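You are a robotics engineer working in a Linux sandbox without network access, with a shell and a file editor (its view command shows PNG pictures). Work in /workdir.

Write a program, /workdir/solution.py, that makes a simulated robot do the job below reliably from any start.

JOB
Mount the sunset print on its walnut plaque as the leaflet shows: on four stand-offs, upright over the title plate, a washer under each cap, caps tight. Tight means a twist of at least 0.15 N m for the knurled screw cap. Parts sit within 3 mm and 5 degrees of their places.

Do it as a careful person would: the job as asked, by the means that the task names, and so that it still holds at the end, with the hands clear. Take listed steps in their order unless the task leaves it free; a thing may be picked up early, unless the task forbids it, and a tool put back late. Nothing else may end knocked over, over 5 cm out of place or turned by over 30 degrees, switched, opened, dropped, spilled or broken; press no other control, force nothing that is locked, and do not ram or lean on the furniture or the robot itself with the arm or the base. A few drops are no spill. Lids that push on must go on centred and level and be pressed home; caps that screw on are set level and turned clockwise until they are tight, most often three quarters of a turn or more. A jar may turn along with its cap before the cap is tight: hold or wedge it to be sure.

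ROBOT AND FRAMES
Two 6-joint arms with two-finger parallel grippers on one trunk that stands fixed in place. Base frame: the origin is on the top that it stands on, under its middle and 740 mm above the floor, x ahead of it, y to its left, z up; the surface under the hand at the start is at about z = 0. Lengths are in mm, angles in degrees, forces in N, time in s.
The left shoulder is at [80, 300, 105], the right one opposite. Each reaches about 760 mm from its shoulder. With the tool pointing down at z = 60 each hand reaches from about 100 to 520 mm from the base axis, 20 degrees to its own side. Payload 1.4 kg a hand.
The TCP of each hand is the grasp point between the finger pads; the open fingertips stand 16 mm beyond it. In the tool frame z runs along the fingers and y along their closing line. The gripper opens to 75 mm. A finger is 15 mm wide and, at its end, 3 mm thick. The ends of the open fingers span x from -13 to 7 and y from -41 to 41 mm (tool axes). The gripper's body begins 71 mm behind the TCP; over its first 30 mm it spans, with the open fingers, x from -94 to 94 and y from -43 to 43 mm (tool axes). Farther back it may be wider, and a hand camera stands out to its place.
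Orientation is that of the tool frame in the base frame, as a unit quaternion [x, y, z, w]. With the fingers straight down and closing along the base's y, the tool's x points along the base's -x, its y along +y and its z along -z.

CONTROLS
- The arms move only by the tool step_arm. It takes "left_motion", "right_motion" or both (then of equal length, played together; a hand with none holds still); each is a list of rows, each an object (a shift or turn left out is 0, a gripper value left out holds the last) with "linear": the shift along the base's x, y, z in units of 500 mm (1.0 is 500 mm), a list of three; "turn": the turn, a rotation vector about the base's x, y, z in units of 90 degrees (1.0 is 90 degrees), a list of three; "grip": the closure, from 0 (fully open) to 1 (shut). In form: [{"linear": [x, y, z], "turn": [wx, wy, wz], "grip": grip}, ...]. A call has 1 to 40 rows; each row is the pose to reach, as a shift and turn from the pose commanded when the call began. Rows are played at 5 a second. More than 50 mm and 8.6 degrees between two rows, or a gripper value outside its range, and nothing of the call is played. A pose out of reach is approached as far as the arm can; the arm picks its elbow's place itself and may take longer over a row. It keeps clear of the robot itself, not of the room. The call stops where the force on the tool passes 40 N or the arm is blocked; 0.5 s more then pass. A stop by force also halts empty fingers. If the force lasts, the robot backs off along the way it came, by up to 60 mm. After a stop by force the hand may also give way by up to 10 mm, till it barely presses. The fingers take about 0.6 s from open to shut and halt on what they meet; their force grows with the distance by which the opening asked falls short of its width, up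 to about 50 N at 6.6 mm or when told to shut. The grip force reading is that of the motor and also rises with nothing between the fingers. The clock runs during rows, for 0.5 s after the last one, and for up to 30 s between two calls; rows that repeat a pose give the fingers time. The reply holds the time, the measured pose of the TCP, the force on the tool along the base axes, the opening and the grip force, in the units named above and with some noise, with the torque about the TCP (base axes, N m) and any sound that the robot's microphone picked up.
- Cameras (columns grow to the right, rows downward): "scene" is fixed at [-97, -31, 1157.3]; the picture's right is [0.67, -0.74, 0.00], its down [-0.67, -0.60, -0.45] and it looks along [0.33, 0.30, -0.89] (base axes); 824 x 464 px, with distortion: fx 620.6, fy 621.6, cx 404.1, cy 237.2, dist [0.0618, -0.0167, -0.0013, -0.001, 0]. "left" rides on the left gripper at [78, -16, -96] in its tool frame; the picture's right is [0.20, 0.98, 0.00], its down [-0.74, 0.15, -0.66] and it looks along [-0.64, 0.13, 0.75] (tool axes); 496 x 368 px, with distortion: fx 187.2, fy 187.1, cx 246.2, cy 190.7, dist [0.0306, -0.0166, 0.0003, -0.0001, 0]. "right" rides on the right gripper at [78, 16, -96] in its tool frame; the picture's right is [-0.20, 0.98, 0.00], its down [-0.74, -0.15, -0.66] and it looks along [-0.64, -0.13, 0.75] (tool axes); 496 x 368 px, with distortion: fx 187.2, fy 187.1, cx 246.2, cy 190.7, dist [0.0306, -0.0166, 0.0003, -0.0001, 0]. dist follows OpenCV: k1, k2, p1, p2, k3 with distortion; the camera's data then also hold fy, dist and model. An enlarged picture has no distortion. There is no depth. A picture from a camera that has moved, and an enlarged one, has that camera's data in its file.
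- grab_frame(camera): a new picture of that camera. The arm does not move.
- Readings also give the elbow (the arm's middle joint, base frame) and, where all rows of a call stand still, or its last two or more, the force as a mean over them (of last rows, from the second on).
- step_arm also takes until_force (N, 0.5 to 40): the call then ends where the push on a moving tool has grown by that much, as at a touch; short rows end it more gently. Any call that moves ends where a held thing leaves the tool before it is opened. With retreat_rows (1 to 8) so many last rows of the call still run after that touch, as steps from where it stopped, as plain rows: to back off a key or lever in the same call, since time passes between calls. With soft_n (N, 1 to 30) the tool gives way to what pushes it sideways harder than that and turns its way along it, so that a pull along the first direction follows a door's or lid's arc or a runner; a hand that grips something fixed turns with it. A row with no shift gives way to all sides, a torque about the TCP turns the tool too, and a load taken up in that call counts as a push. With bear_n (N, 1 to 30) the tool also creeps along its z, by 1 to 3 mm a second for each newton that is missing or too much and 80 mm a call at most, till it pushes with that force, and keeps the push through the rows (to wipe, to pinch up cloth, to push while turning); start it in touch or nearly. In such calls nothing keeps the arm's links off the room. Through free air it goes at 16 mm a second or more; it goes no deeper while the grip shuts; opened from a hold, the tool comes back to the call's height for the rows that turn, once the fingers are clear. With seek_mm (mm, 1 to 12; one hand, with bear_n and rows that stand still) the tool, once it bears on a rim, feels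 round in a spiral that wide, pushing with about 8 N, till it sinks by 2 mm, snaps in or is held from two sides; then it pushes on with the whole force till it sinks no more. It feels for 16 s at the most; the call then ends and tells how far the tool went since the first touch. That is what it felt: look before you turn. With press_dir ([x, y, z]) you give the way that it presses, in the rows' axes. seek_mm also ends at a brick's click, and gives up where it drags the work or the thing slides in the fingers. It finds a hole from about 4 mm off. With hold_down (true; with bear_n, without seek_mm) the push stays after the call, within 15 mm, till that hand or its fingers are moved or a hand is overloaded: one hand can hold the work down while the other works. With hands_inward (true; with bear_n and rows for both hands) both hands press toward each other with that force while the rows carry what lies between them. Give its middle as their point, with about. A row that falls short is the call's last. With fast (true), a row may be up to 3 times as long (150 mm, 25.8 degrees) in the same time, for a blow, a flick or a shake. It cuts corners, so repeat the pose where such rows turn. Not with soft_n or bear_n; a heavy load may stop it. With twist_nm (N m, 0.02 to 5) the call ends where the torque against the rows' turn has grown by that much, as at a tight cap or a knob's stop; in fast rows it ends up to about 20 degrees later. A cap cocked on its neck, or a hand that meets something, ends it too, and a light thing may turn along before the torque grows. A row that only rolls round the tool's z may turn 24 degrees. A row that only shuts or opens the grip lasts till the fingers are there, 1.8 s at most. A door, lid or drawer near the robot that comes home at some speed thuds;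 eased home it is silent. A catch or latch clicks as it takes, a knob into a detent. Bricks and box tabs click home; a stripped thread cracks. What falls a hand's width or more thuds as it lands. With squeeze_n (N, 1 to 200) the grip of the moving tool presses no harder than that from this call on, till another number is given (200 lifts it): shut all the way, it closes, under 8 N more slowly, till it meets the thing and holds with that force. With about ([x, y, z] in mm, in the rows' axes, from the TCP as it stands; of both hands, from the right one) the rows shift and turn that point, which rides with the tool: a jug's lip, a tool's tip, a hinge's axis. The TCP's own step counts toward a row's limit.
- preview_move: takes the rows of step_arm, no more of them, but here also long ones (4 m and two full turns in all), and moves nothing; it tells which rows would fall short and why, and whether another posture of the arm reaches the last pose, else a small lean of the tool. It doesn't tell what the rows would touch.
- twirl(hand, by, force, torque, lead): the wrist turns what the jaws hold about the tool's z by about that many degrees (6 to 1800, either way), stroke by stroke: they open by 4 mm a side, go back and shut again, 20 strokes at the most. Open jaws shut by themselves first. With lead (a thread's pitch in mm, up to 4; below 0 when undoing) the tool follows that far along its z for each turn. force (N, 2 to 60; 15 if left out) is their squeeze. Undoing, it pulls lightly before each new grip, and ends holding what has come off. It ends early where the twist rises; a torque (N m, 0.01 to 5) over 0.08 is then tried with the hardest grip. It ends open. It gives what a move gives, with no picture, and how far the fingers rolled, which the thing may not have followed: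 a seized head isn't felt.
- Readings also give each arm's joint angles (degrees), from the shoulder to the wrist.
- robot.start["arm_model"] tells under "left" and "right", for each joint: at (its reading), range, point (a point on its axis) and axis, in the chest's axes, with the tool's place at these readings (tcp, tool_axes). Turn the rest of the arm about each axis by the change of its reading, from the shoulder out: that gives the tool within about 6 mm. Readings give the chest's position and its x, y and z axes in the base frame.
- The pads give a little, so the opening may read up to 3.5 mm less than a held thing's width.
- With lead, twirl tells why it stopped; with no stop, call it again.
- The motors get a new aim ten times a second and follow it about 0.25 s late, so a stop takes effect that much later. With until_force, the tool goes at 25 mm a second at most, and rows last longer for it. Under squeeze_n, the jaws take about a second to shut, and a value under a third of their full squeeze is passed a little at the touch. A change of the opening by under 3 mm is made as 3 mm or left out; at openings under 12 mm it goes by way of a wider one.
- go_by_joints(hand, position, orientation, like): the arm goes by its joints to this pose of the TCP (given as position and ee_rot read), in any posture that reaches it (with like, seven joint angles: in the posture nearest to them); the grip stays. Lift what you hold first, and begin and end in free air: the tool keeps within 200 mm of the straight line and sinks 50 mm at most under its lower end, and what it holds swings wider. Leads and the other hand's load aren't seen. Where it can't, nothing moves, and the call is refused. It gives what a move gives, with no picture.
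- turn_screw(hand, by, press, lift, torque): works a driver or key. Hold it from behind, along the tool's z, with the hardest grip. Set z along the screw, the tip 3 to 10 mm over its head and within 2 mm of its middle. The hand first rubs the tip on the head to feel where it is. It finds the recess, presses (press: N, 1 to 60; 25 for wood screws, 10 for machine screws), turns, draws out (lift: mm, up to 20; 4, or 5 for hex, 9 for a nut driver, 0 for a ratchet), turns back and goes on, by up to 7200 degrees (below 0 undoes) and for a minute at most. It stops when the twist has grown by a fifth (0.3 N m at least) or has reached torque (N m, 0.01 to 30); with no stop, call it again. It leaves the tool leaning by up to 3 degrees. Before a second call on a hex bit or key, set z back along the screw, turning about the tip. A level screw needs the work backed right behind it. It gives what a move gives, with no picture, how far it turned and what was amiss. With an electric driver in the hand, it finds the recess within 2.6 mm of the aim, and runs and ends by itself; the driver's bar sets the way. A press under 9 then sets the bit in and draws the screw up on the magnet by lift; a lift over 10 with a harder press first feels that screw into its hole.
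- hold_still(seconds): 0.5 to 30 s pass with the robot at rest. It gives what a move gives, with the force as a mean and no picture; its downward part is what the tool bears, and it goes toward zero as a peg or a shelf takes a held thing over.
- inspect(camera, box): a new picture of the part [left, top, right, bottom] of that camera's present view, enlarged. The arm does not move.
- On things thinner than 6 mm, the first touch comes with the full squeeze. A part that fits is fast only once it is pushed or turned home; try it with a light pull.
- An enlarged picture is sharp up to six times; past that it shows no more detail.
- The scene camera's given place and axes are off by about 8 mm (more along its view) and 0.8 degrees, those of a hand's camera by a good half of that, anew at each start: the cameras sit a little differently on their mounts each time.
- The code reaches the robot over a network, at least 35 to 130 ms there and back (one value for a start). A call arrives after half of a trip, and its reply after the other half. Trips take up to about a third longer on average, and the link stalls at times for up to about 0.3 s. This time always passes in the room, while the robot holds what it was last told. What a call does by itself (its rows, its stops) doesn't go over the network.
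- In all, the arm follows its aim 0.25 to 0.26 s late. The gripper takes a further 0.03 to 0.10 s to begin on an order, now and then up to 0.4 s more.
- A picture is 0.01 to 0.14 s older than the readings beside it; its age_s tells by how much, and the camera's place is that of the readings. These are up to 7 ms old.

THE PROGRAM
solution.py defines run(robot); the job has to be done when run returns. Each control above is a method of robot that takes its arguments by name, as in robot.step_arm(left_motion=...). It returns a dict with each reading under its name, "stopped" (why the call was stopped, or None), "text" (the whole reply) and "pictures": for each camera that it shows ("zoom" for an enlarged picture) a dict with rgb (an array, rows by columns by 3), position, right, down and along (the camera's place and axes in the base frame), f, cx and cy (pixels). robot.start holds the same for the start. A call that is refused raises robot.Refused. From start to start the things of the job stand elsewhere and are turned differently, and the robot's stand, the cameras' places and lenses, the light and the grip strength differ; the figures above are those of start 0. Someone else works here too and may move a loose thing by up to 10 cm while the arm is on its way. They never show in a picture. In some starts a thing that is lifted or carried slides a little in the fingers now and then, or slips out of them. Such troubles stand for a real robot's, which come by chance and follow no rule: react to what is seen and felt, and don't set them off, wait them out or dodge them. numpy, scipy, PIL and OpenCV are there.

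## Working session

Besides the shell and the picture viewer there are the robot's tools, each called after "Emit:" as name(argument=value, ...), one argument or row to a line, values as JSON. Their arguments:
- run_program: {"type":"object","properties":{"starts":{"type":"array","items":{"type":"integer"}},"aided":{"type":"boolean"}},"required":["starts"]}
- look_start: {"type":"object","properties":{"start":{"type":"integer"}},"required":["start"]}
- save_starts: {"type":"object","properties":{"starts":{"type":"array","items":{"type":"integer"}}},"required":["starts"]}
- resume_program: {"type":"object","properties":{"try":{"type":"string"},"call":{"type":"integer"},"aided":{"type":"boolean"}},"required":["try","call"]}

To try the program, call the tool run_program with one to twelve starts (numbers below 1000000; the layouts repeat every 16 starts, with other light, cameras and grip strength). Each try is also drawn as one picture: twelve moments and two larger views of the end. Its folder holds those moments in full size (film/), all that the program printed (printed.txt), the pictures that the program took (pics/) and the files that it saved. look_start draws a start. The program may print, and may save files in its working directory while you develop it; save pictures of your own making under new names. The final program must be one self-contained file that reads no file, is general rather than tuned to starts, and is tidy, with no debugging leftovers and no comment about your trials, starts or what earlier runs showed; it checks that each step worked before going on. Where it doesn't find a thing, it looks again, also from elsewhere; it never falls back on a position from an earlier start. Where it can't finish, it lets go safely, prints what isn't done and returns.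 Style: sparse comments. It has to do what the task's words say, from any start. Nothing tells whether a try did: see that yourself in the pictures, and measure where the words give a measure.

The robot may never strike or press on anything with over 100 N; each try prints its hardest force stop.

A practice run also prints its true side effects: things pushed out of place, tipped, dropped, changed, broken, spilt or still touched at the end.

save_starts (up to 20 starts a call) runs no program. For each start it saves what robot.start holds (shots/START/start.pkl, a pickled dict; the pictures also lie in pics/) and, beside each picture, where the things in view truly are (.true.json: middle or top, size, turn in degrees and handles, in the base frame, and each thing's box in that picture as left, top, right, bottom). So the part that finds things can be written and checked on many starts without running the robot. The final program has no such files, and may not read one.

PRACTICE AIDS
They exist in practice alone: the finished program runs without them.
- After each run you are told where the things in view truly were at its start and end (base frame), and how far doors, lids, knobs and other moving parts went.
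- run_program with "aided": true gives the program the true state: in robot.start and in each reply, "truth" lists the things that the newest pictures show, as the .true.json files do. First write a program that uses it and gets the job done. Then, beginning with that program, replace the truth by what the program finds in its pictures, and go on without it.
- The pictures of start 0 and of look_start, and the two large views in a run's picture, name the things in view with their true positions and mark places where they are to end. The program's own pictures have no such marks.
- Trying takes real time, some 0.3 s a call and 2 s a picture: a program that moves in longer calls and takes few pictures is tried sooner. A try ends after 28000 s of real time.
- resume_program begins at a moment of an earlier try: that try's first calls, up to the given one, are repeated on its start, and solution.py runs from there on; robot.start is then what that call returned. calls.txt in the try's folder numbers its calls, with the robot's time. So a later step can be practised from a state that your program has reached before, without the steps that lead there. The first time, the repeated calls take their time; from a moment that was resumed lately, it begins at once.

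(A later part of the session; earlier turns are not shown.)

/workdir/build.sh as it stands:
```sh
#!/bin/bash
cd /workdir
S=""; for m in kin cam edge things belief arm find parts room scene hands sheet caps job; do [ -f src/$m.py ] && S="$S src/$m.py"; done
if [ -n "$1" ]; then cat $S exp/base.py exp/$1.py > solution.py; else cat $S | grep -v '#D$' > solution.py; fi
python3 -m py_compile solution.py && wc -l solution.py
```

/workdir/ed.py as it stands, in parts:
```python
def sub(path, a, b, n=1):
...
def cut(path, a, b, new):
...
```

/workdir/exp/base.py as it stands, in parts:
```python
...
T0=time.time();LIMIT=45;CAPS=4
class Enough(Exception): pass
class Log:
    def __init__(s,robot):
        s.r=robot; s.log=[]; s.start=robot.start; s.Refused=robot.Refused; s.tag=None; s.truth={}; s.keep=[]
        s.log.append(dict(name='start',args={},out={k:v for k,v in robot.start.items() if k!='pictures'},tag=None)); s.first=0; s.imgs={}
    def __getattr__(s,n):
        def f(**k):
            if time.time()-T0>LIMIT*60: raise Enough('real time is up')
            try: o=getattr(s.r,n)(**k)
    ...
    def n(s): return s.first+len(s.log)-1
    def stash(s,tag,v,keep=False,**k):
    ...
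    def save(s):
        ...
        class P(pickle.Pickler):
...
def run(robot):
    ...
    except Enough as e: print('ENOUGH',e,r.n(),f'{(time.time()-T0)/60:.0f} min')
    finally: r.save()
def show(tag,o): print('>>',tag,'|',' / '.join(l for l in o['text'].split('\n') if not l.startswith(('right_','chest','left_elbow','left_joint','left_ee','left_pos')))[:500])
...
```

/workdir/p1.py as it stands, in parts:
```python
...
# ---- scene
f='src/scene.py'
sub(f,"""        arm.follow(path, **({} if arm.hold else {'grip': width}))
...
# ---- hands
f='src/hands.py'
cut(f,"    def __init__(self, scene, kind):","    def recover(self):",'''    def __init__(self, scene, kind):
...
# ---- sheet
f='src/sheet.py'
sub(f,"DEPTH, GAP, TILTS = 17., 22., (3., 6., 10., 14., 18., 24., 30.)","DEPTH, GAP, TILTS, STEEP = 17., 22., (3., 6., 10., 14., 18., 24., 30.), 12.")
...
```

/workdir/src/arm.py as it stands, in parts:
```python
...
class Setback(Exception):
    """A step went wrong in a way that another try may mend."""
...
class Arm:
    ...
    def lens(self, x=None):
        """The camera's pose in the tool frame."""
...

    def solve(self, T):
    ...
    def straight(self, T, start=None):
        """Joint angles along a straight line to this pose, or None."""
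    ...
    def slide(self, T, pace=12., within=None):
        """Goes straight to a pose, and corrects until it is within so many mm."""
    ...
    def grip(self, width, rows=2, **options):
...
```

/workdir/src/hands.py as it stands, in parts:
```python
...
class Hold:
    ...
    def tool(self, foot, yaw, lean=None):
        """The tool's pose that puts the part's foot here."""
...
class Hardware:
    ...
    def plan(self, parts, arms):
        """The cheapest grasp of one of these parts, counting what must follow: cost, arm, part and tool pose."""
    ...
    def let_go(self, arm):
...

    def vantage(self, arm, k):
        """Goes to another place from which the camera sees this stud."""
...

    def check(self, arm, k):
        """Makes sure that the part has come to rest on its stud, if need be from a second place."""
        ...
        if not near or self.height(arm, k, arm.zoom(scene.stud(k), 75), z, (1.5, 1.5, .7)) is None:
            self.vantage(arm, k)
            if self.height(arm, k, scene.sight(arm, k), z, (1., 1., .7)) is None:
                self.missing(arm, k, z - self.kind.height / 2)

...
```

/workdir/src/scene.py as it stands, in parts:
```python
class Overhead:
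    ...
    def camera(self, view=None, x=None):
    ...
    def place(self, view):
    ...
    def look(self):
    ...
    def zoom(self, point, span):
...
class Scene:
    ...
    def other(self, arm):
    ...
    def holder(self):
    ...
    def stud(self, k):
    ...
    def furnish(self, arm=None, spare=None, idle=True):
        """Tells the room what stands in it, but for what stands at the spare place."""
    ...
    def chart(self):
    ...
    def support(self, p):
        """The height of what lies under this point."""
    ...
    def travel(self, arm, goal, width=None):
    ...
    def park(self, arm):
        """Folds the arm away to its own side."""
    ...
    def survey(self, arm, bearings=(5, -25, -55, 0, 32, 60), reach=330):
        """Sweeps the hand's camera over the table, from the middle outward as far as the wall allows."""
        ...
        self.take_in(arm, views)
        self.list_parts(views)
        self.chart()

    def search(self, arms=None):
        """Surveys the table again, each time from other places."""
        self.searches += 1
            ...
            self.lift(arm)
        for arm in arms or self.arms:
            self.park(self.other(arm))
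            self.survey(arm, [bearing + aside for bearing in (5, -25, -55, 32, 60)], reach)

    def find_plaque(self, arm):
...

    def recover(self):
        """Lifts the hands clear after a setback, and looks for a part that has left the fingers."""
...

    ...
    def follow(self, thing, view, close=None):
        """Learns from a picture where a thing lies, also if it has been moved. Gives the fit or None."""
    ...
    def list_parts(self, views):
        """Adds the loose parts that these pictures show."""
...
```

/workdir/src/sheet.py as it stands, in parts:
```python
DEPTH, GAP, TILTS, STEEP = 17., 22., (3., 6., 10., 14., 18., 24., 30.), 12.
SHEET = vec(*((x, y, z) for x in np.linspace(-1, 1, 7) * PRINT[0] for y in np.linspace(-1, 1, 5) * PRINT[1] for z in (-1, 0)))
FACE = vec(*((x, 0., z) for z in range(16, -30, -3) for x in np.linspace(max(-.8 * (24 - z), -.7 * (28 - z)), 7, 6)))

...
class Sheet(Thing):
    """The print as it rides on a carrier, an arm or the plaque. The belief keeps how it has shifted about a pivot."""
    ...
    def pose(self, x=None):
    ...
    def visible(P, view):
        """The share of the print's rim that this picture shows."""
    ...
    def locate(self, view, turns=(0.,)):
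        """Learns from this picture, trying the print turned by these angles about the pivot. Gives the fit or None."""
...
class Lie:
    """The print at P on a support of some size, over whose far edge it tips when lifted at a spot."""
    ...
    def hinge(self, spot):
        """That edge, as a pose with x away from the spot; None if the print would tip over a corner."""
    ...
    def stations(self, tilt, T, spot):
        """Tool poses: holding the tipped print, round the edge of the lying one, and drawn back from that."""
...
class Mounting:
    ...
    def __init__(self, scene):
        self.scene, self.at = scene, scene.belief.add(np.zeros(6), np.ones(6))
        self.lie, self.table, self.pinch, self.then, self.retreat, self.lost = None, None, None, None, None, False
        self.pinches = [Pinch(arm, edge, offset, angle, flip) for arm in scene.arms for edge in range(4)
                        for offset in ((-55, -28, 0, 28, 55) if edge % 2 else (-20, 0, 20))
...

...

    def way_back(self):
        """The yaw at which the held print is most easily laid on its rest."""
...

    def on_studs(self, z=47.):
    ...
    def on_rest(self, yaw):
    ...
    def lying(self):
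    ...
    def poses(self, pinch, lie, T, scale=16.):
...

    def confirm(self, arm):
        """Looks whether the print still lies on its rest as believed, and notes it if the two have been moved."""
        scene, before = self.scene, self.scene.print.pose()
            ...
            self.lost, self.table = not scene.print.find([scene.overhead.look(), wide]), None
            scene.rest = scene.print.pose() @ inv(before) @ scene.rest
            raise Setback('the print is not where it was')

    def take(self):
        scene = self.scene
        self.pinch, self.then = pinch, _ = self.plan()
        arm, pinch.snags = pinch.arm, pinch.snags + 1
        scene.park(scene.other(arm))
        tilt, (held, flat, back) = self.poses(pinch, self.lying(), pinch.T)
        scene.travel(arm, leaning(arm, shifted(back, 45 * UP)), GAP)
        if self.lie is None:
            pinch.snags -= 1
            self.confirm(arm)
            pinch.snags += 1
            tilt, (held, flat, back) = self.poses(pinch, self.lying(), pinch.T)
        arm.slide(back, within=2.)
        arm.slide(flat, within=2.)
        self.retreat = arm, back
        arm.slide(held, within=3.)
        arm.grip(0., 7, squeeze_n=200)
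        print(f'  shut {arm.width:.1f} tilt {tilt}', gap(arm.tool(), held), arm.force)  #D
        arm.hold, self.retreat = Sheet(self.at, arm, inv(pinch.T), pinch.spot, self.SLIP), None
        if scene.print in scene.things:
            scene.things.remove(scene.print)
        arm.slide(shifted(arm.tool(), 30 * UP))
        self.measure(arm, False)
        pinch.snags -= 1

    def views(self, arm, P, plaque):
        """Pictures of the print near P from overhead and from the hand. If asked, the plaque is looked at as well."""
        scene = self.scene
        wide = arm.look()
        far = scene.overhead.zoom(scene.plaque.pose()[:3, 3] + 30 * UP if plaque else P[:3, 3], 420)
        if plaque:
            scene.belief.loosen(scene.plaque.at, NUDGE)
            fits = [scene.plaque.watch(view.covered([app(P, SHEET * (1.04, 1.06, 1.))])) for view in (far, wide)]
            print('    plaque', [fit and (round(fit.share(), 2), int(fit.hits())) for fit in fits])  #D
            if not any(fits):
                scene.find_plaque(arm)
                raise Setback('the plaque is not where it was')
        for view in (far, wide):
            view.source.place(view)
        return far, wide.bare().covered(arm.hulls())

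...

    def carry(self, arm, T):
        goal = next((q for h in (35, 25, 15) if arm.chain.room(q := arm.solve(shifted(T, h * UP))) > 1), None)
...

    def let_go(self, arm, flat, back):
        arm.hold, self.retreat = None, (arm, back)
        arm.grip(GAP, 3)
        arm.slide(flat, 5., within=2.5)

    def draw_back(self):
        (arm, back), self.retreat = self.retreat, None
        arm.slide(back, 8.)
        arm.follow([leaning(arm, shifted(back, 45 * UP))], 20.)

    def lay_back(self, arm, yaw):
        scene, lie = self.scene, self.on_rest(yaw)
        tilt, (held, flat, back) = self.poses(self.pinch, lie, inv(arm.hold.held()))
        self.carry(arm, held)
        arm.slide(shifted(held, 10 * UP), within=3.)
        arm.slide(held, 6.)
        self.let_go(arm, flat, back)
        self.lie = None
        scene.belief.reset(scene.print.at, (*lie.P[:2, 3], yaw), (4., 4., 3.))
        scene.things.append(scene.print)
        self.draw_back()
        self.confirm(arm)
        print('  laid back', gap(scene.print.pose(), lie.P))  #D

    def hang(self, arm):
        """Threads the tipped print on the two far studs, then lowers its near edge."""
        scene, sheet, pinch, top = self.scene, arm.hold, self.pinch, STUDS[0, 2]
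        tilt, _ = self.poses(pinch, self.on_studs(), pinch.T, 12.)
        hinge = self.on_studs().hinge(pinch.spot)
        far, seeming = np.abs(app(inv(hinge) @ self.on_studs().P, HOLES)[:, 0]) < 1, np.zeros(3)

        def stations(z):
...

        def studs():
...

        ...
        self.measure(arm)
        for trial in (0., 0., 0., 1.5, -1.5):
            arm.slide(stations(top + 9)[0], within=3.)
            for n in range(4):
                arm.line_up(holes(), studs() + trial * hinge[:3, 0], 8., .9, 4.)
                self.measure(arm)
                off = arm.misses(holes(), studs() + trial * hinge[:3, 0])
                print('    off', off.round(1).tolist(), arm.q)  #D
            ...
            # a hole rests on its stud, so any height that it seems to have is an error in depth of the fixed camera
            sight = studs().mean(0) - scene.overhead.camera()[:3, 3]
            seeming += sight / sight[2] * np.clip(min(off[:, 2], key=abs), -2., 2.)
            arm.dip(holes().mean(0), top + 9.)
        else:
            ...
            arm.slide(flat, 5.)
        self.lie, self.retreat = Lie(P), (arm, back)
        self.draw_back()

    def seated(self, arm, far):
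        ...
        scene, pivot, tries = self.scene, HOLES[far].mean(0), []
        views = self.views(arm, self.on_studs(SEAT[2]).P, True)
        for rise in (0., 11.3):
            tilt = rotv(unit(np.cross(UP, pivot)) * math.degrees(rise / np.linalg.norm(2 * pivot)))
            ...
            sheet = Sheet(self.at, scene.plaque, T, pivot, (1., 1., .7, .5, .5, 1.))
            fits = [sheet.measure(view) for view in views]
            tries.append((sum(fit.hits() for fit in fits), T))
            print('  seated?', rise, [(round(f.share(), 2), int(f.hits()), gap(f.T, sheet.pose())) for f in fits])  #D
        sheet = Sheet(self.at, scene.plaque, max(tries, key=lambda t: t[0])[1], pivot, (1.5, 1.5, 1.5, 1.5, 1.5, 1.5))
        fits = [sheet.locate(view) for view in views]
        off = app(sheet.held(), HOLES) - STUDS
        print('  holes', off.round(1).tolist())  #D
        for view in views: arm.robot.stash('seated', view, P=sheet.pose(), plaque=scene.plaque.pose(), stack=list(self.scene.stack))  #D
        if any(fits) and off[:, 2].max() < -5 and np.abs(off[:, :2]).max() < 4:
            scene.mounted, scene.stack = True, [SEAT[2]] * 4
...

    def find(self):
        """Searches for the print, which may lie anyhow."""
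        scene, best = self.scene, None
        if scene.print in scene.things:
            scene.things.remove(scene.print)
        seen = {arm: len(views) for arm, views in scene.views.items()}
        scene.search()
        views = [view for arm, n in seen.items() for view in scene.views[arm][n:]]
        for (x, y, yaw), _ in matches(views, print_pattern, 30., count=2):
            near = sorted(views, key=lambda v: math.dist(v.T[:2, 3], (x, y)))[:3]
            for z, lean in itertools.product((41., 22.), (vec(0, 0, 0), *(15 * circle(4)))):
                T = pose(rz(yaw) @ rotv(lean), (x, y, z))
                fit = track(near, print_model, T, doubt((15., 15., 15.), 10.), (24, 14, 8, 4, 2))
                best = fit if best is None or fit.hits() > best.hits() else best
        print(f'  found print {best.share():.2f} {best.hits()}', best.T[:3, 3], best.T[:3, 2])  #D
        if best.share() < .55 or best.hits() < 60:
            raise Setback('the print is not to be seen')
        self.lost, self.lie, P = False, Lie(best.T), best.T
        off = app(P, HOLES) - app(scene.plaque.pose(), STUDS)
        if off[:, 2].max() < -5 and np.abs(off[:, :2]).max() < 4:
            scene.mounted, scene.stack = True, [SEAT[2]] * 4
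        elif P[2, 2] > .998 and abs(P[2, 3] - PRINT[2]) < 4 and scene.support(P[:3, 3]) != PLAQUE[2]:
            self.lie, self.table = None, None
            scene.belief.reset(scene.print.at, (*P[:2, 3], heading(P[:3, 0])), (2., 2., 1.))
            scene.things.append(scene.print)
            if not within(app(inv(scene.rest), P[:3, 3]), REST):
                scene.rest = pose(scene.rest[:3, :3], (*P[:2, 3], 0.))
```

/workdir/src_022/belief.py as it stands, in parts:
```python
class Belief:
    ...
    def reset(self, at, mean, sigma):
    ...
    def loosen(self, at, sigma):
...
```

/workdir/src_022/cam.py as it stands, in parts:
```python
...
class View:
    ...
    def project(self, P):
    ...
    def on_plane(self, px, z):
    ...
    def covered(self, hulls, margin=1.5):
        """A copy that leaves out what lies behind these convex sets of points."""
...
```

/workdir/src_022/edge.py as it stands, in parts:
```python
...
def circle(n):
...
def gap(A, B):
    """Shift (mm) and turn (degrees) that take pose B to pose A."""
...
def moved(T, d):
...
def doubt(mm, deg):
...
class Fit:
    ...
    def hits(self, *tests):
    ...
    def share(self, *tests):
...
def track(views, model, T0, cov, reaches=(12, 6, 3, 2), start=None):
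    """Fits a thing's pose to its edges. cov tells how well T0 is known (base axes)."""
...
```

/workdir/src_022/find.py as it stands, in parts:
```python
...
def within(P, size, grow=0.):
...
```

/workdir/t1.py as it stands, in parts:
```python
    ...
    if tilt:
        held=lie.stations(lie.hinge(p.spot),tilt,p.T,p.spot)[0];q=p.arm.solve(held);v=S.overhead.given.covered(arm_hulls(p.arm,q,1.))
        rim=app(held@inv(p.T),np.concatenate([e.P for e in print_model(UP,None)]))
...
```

```bash
cd /workdir && cat > p2.py <<'E'
from ed import *
f='src/sheet.py'
sub(f,"np.linspace(max(-.8 * (24 - z), -.7 * (28 - z)), 7, 6)","np.linspace(.75 * (z - 25), 7, 6)")
sub(f,"""        self.lie, self.table, self.pinch, self.then, self.retreat, self.lost = None, None, None, None, None, False
""","""        self.lie, self.table, self.pinch, self.then, self.retreat = None, None, None, None, None
        self.lost, self.empty = False, 0.
""")
cut(f,"    def recover(self):","    def way_back(self):",'''    def holds(self, arm):
        """The print is too thin to show in the opening, but the motor presses harder on it than on nothing."""
        return arm.squeeze > 1.15 * self.empty

    def recover(self):
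        if self.retreat:
            self.lost = not self.scene.mounted
            self.let_go(*self.retreat)
            self.draw_back()
        arm = self.scene.holder()
        if arm and not self.holds(arm):
            arm.hold, self.lost = None, True
        self.scene.recover()
        if arm and arm.hold:
            self.pinch.snags += 1
            if self.pinch.snags > 2:
                self.then = self.way_back()

    def give_up(self):
        if arm := self.scene.holder():
            self.lay_back(arm, self.way_back())

''')
cut(f,"    def take(self):","    def carry(self, arm, T):",'''    def take(self):
        scene = self.scene
        self.pinch, self.then = pinch, _ = self.plan()
        arm = pinch.arm
        scene.park(scene.other(arm))
        pinch.snags += .5
        tilt, (held, flat, back) = self.poses(pinch, self.lying(), pinch.T)
        scene.travel(arm, leaning(arm, shifted(back, 45 * UP)), GAP)
        arm.grip(0., 7, squeeze_n=200)
        self.empty = arm.squeeze
        arm.grip(GAP, 3)
        if self.lie is None:
            self.confirm(arm)
            tilt, (held, flat, back) = self.poses(pinch, self.lying(), pinch.T)
        lifted = [self.lying().tool(tilt, pinch.T, pinch.spot, lift) for lift in np.arange(STEEP, 31., 6.)]
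        pinch.snags += .5
        arm.slide(back, within=2.)
        self.retreat = arm, flat, back
        arm.slide(flat, within=2.)
        arm.slide(lifted[0], within=3.)
        arm.grip(0., 7)
        print(f'  shut {arm.width:.1f} {arm.squeeze:.0f}/{self.empty:.0f} tilt {tilt}', gap(arm.tool(), lifted[0]), arm.force)  #D
        if not self.holds(arm):
            raise Setback('the fingers missed the print')
        arm.hold, self.retreat = Sheet(self.at, arm, inv(pinch.T), pinch.spot, self.SLIP), None
        if scene.print in scene.things:
            scene.things.remove(scene.print)
        arm.follow([q for a, b in zip(lifted, lifted[1:] + [shifted(held, 30 * UP)]) for q in arm.straight(b, a) or [None]], 12.)
        self.measure(arm, False)
        pinch.snags -= 1

    def overview(self, arm, P, plaque):
        """A picture of the print near P from the fixed camera. If asked, the plaque is looked at as well."""
        scene = self.scene
        far = scene.overhead.zoom(scene.plaque.pose()[:3, 3] + 30 * UP if plaque else P[:3, 3], 420)
        if plaque:
            wide = arm.look()
            scene.belief.loosen(scene.plaque.at, NUDGE)
            fits = [scene.plaque.watch(view.covered([app(P, SHEET * (1.04, 1.06, 1.))])) for view in (far, wide)]
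            print('    plaque', [fit and (round(fit.share(), 2), int(fit.hits())) for fit in fits])  #D
            arm.robot.stash('sheet', wide, P=P, plaque=self.scene.plaque.pose(), stack=list(self.scene.stack))  #D
            if not any(fits):
                scene.find_plaque(arm)
                raise Setback('the plaque is not where it was')
        scene.overhead.place(far)
        return far

    def measure(self, arm, plaque=True):
        """Finds how the print sits in the fingers."""
        sheet = arm.hold
        if not self.holds(arm):
            raise Setback('the print has left the fingers')
        sheet.belief.loosen(self.at, self.SLIP * (.1, .1, .2, .2, .2, .1))
        view = self.overview(arm, sheet.pose(), plaque)
        fit = sheet.locate(view)
        if fit is None and Sheet.visible(sheet.pose(), view) > .3:
            sheet.belief.loosen(self.at, self.SLIP * 1.5)
            fit = sheet.locate(view, (0., 7., -7., 15., -15., 25., -25.))
        arm.robot.stash('sheet', view, P=sheet.pose(), plaque=self.scene.plaque.pose(), stack=list(self.scene.stack))  #D
        print('    sheet', sheet.belief.x[self.at], f'vis {Sheet.visible(sheet.pose(), view):.2f}')  #D
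        if fit is None and plaque:
            raise Setback('the held print is not to be seen')

''')
cut(f,"    def let_go(self, arm, flat, back):","    def hang(self, arm):",'''    def let_go(self, arm, flat, back):
        arm.hold, self.retreat = None, (arm, flat, back)
        arm.grip(GAP, 3)
        arm.slide(flat, 5., within=2.5)

    def draw_back(self):
        (arm, _, back), self.retreat = self.retreat, None
        arm.slide(back, 8.)
        arm.follow([leaning(arm, shifted(back, 45 * UP))], 20.)

    def lay_back(self, arm, yaw):
        """Lays the print on its rest. The fingers stay shut while it is so steep that it would slide."""
        scene, lie, T, spot = self.scene, self.on_rest(yaw), inv(arm.hold.held()), self.pinch.spot
        tilt, (held, flat, back) = self.poses(self.pinch, lie, T)
        self.carry(arm, held)
        self.measure(arm, False)
        T = inv(arm.hold.held())
        held, flat, back = lie.stations(tilt, T, spot)
        arm.slide(shifted(held, 10 * UP), within=3.)
        for lift in np.arange(min(30., max(tilt, STEEP)), STEEP - 1, -6.):
            arm.slide(lie.tool(tilt, T, spot, lift), 6.)
        self.let_go(arm, flat, back)
        self.lie = None
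        scene.belief.reset(scene.print.at, (*lie.P[:2, 3], yaw), (4., 4., 3.))
        scene.things.append(scene.print)
        self.draw_back()
        self.confirm(arm, False)
        print('  laid back', gap(scene.print.pose(), lie.P))  #D

''')
sub(f,'''    def confirm(self, arm):
        """Looks whether the print still lies on its rest as believed, and notes it if the two have been moved."""''','''    def confirm(self, arm, with_rest=True):
        """Looks whether the print lies as believed. If not, its rest may have been moved with it."""''')
sub(f,"""            scene.rest = scene.print.pose() @ inv(before) @ scene.rest
""","""            if with_rest:
                scene.rest = scene.print.pose() @ inv(before) @ scene.rest
""")
sub(f,"""        for trial in (0., 0., 0., 1.5, -1.5):
""","""        sight = studs().mean(0) - scene.overhead.camera()[:3, 3]
        for trial in np.outer((0., 0., 0., 1.8, -1.8), unit(sight * (1, 1, 0))):
""")
sub(f,"studs() + trial * hinge[:3, 0], 8.","studs() + trial, 8.")
sub(f,"studs() + trial * hinge[:3, 0])","studs() + trial)")
sub(f,"            sight = studs().mean(0) - scene.overhead.camera()[:3, 3]\n            seeming","            seeming")
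sub(f,"self.lie, self.retreat = Lie(P), (arm, back)","self.lie, self.retreat = Lie(P), (arm, flat, back)")
sub(f,"""        views = self.views(arm, self.on_studs(SEAT[2]).P, True)
""","""        view = self.overview(arm, self.on_studs(SEAT[2]).P, True)
""")
cut(f,"            fits = [sheet.measure(view) for view in views]","        sheet = Sheet(self.at, scene.plaque, max(","""            fit = sheet.measure(view)
            tries.append((fit.hits(), T))
            print('  seated?', rise, round(fit.share(), 2), int(fit.hits()), gap(fit.T, sheet.pose()))  #D
""")
sub(f,"        fits = [sheet.locate(view) for view in views]\n        off","        fit = sheet.locate(view)\n        off")
sub(f,"        for view in views: arm.robot.stash('seated'","        arm.robot.stash('seated'")
sub(f,"if any(fits) and off[:, 2]","if fit and off[:, 2]")
cut(f,"    def find(self):",None,'''    def find(self):
        """Searches for the print, which may lie anyhow."""
        scene, best = self.scene, None
        if scene.print in scene.things:
            scene.things.remove(scene.print)
        for arm in scene.arms:
            scene.park(arm)
        views = [scene.overhead.look()]
        if self.searches:
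            views += scene.search()
        self.searches += 1
        (x, y, yaw), _ = matches(views, print_pattern, 40., count=1)[0]
        arm = min(scene.arms, key=lambda a: math.dist(a.chain.base[:2], (x, y)))
        scene.regard(arm, vec(x, y, 40.), 260.)
        views = [arm.look()]
        (x, y, yaw), _ = matches(views, print_pattern, 40., count=1)[0]
        scene.regard(arm, vec(x, y, 40.), 230.)
        views.append(arm.look())
        for view, thing in itertools.product(views, scene.things):
            scene.follow(thing, view)
        for view in views:
            arm.place(view)
        for z, lean in itertools.product((41., 22., 55.), (vec(0, 0, 0), *(15 * circle(4)))):
            T = pose(rz(yaw) @ rotv(lean), views[0].on_plane(views[0].project(vec(x, y, 40.)), z))
            fit = track(views, print_model, T, doubt((15., 15., 15.), 10.), (24, 14, 8, 4, 2))
            best = fit if best is None or fit.hits() > best.hits() else best
        print(f'  found print {best.share():.2f} {best.hits()}', best.T[:3, 3], best.T[:3, 2])  #D
        for view in views: arm.robot.stash('sheet', view, P=best.T, plaque=None)  #D
        if best.share() < .55 or best.hits() < 100:
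            raise Setback('the print is not to be seen')
        self.lost, self.lie, self.searches, P = False, Lie(best.T), 0, best.T
        off = app(P, HOLES) - app(scene.plaque.pose(), STUDS)
        if off[:, 2].max() < -5 and np.abs(off[:, :2]).max() < 4:
            scene.mounted, scene.stack = True, [SEAT[2]] * 4
        elif P[2, 2] > .998 and abs(P[2, 3] - PRINT[2]) < 4 and scene.support(P[:3, 3]) != PLAQUE[2]:
            self.lie, self.table = None, None
            scene.belief.reset(scene.print.at, (*P[:2, 3], heading(P[:3, 0])), (2., 2., 1.))
            scene.things.append(scene.print)
            if not within(app(inv(scene.rest), P[:3, 3]), REST):
                scene.rest = pose(scene.rest[:3, :3], (*P[:2, 3], 0.))
''')
sub(f,"self.lost, self.empty = False, 0.","self.lost, self.searches, self.empty = False, 0, 0.")
f='src/scene.py'
sub(f,"""        self.list_parts(views)
        self.chart()

""","""        self.list_parts(views)
        self.chart()
        return views

""")
sub(f,"""        for arm in arms or self.arms:
            self.park(self.other(arm))
            self.survey(arm, [bearing + aside for bearing in (5, -25, -55, 32, 60)], reach)
""","""        views = []
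        for arm in arms or self.arms:
            self.park(self.other(arm))
            views += self.survey(arm, [bearing + aside for bearing in (5, -25, -55, 32, 60)], reach)
        return views

    def regard(self, arm, point, distance):
        \"\"\"Takes the hand's camera to a new place from which it looks down on this point.\"\"\"
        self.park(self.other(arm))
        self.furnish(arm)
        ahead, now = app(arm.lens(), distance * unit(vec(0., -.25, 1.))), heading(-arm.tool()[:3, 0])
        for yaw, lean in sorted(itertools.product(range(0, 360, 20), (-20., 0., 20., 35.)),
                                key=lambda way: abs(abs(wrap(way[0] - now)) - 50) + 2 * way[1]):
            goal = arm.solve(pose(down(yaw, lean), point - down(yaw, lean) @ ahead))
            if arm.chain.room(goal) > 6 and self.room.clearance(arm, [goal], arm.width)[0] > 12:
                return self.travel(arm, goal)
        raise Setback('there is no place to look from')
""")
f='src/hands.py'
cut(f,"    def vantage(self, arm, k):","    def check(self, arm, k):","")
sub(f,"            self.vantage(arm, k)\n","            scene.regard(arm, scene.stud(k), 165.)\n")
# debug output goes to a file
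sub('exp/base.py',"class Enough(Exception): pass\n","""class Enough(Exception): pass
import builtins
DBG=[]
def print(*a,**k):
    if not DBG: DBG.append(open('dbg.txt','w'))
    builtins.print(*a,file=DBG[0],flush=True)
    if str(a[0]).startswith(('Not done','ENOUGH')): builtins.print(*a)
""")
sub('exp/base.py',"    finally: r.save()","    except Exception: print(traceback.format_exc());raise\n    finally: print('END',r.n(),f'{(time.time()-T0)/60:.1f} min cpu {time.process_time():.0f}');r.save()")
E
python3 p2.py && ./build.sh fullx && python3 lint.py && sed -i 's/held=lie.stations(lie.hinge(p.spot),tilt,p.T,p.spot)\[0\]/held=lie.tool(tilt,p.T,p.spot)/; s/print(.   .,s,.tilt.,tilt,/M.furnish(p.arm);print("   ",s,"pick tilt",M.effort(p,M.lying())[1],"play %.1f"%lie.play(lie.stations(tilt,p.T,p.spot)[1]),"tilt",tilt,/' t1.py && time python3 t1.py
```

```text
2556 solution.py
globals? {}
attrs? {'go_by_joints': 'settle', 'equations': 'hand_faces', '__traceback__': 'carry_out'}
unused ['glob', 'io', 'persistent_id', 'persistent_load', 'restore', 'show', 'sys']
print plan ('l', 1, 28, 0, 1.0) None 0.2 0.8 3.3 3.3
    0 pick tilt 10.0 play 9.0 tilt 10.0 q [ 83.   0. 160. -12. -78. -32.] vis 0.94 aslant 29 dist 1265 2.3s
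print plan ('l', 1, -55, 0, 1.0) 315.0 0.6 1.3 inf 10.9
print plan ('l', 0, 20, 45, 1.0) None 0.9 1.3 5.4 5.4
    1 pick tilt 10.0 play 5.7 tilt 24.0 q [ 77.  11. 120.  69. -72.  38.] vis 0.86 aslant 71 dist 1191 25.5s
print plan ('r', 2, -20, -30, 1.0) None 0.4 1.9 1.8 1.8
    2 pick tilt 18.0 play 8.1 tilt 14.0 q [ 31.  10. 153. -59.  28.  76.] vis 0.95 aslant 21 dist 1086 3.7s
print plan ('l', 1, -55, 30, 1.0) 330.0 1.0 2.5 inf 10.0
print plan ('l', 0, 20, 60, 1.0) None 1.5 1.9 4.0 4.0
    3 pick tilt 10.0 play 6.4 tilt 18.0 q [114.  -7. 166. -51. -59. -59.] vis 0.89 aslant 24 dist 1247 24.3s
print plan ('r', 2, -20, 0, 1.0) None 0.1 0.5 3.1 3.1
    4 pick tilt 10.0 play 8.0 tilt 18.0 q [ 16. -17. 160. -16.  58.  58.] vis 0.58 aslant 63 dist 1734 3.8s
print plan ('l', 1, 0, -15, -1.0) None 1.6 2.6 3.3 3.3
    5 pick tilt 14.0 play 7.5 tilt 18.0 q [-15.  24. 116.  69.  70. -35.] vis 0.91 aslant 21 dist 1237 2.2s
print plan ('l', 1, 0, 30, 1.0) None 0.4 1.9 1.5 1.5
    6 pick tilt 14.0 play 9.0 tilt 10.0 q [ 82.  16. 158. -62. -67. -64.] vis 0.89 aslant 72 dist 1371 2.0s
print plan ('l', 1, 55, 0, 1.0) None 0.6 4.8 4.6 4.6
    7 pick tilt 30.0 play 6.8 tilt 24.0 q [ 23.  24. 108.  75. -63.  30.] vis 0.94 aslant 11 dist 1108 23.5s
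print plan ('l', 1, 55, 15, 1.0) None 0.7 1.8 2.7 2.7
    8 pick tilt 14.0 play 9.0 tilt 10.0 q [ 89.   0. 169. -43. -73. -52.] vis 0.93 aslant 53 dist 1224 2.5s
print plan ('l', 2, 0, 15, -1.0) 195.0 1.6 2.9 inf 13.9
print plan ('l', 2, 20, 45, 1.0) None 0.9 2.4 8.6 8.6
    9 pick tilt 18.0 play 4.2 tilt 30.0 q [ 77.   7. 117.  75. -68.  42.] vis 0.84 aslant 19 dist 1149 20.4s
print plan ('l', 1, 55, 0, 1.0) None 0.6 1.3 2.6 2.6
    10 pick tilt 10.0 play 8.7 tilt 14.0 q [ 76. -11. 166. -21. -70. -47.] vis 0.92 aslant 55 dist 1227 2.6s
print plan ('l', 1, -28, 45, 1.0) 225.0 1.0 3.2 inf 18.5
print plan ('l', 2, 0, 0, 1.0) 180.0 0.0 2.3 inf 13.8
print plan ('l', 1, 28, -15, 1.0) None 0.2 1.2 2.8 2.8
    12 pick tilt 14.0 play 8.3 tilt 14.0 q [ 85.  19. 132.  65. -73.  33.] vis 0.91 aslant 42 dist 789 2.6s
print plan ('r', 2, 20, 0, 1.0) None 0.1 2.4 2.4 2.4
    13 pick tilt 18.0 play 8.0 tilt 18.0 q [ 27.  15. 128. -14.  60.  55.] vis 0.94 aslant 24 dist 1037 3.7s
print plan ('l', 2, 0, 15, -1.0) 195.0 1.6 3.9 inf 5.1
print plan ('l', 2, 20, 15, 1.0) None 0.2 0.6 2.1 2.1
    14 pick tilt 10.0 play 9.0 tilt 6.0 q [ 97.  17. 167. -74. -73. -69.] vis 0.91 aslant 67 dist 1348 26.8s
print plan ('r', 2, -20, -15, 1.0) None 0.2 5.3 1.6 1.6
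    15 pick tilt 30.0 play 8.4 tilt 14.0 q [ 27.  19. 134. -39.  55.  66.] vis 0.96 aslant 20 dist 1027 47.6s
real	3m39.430s
user	3m38.623s
sys	0m0.230s
```

```bash
cd /workdir && ./build.sh fullx
```

```text
2556 solution.py
```

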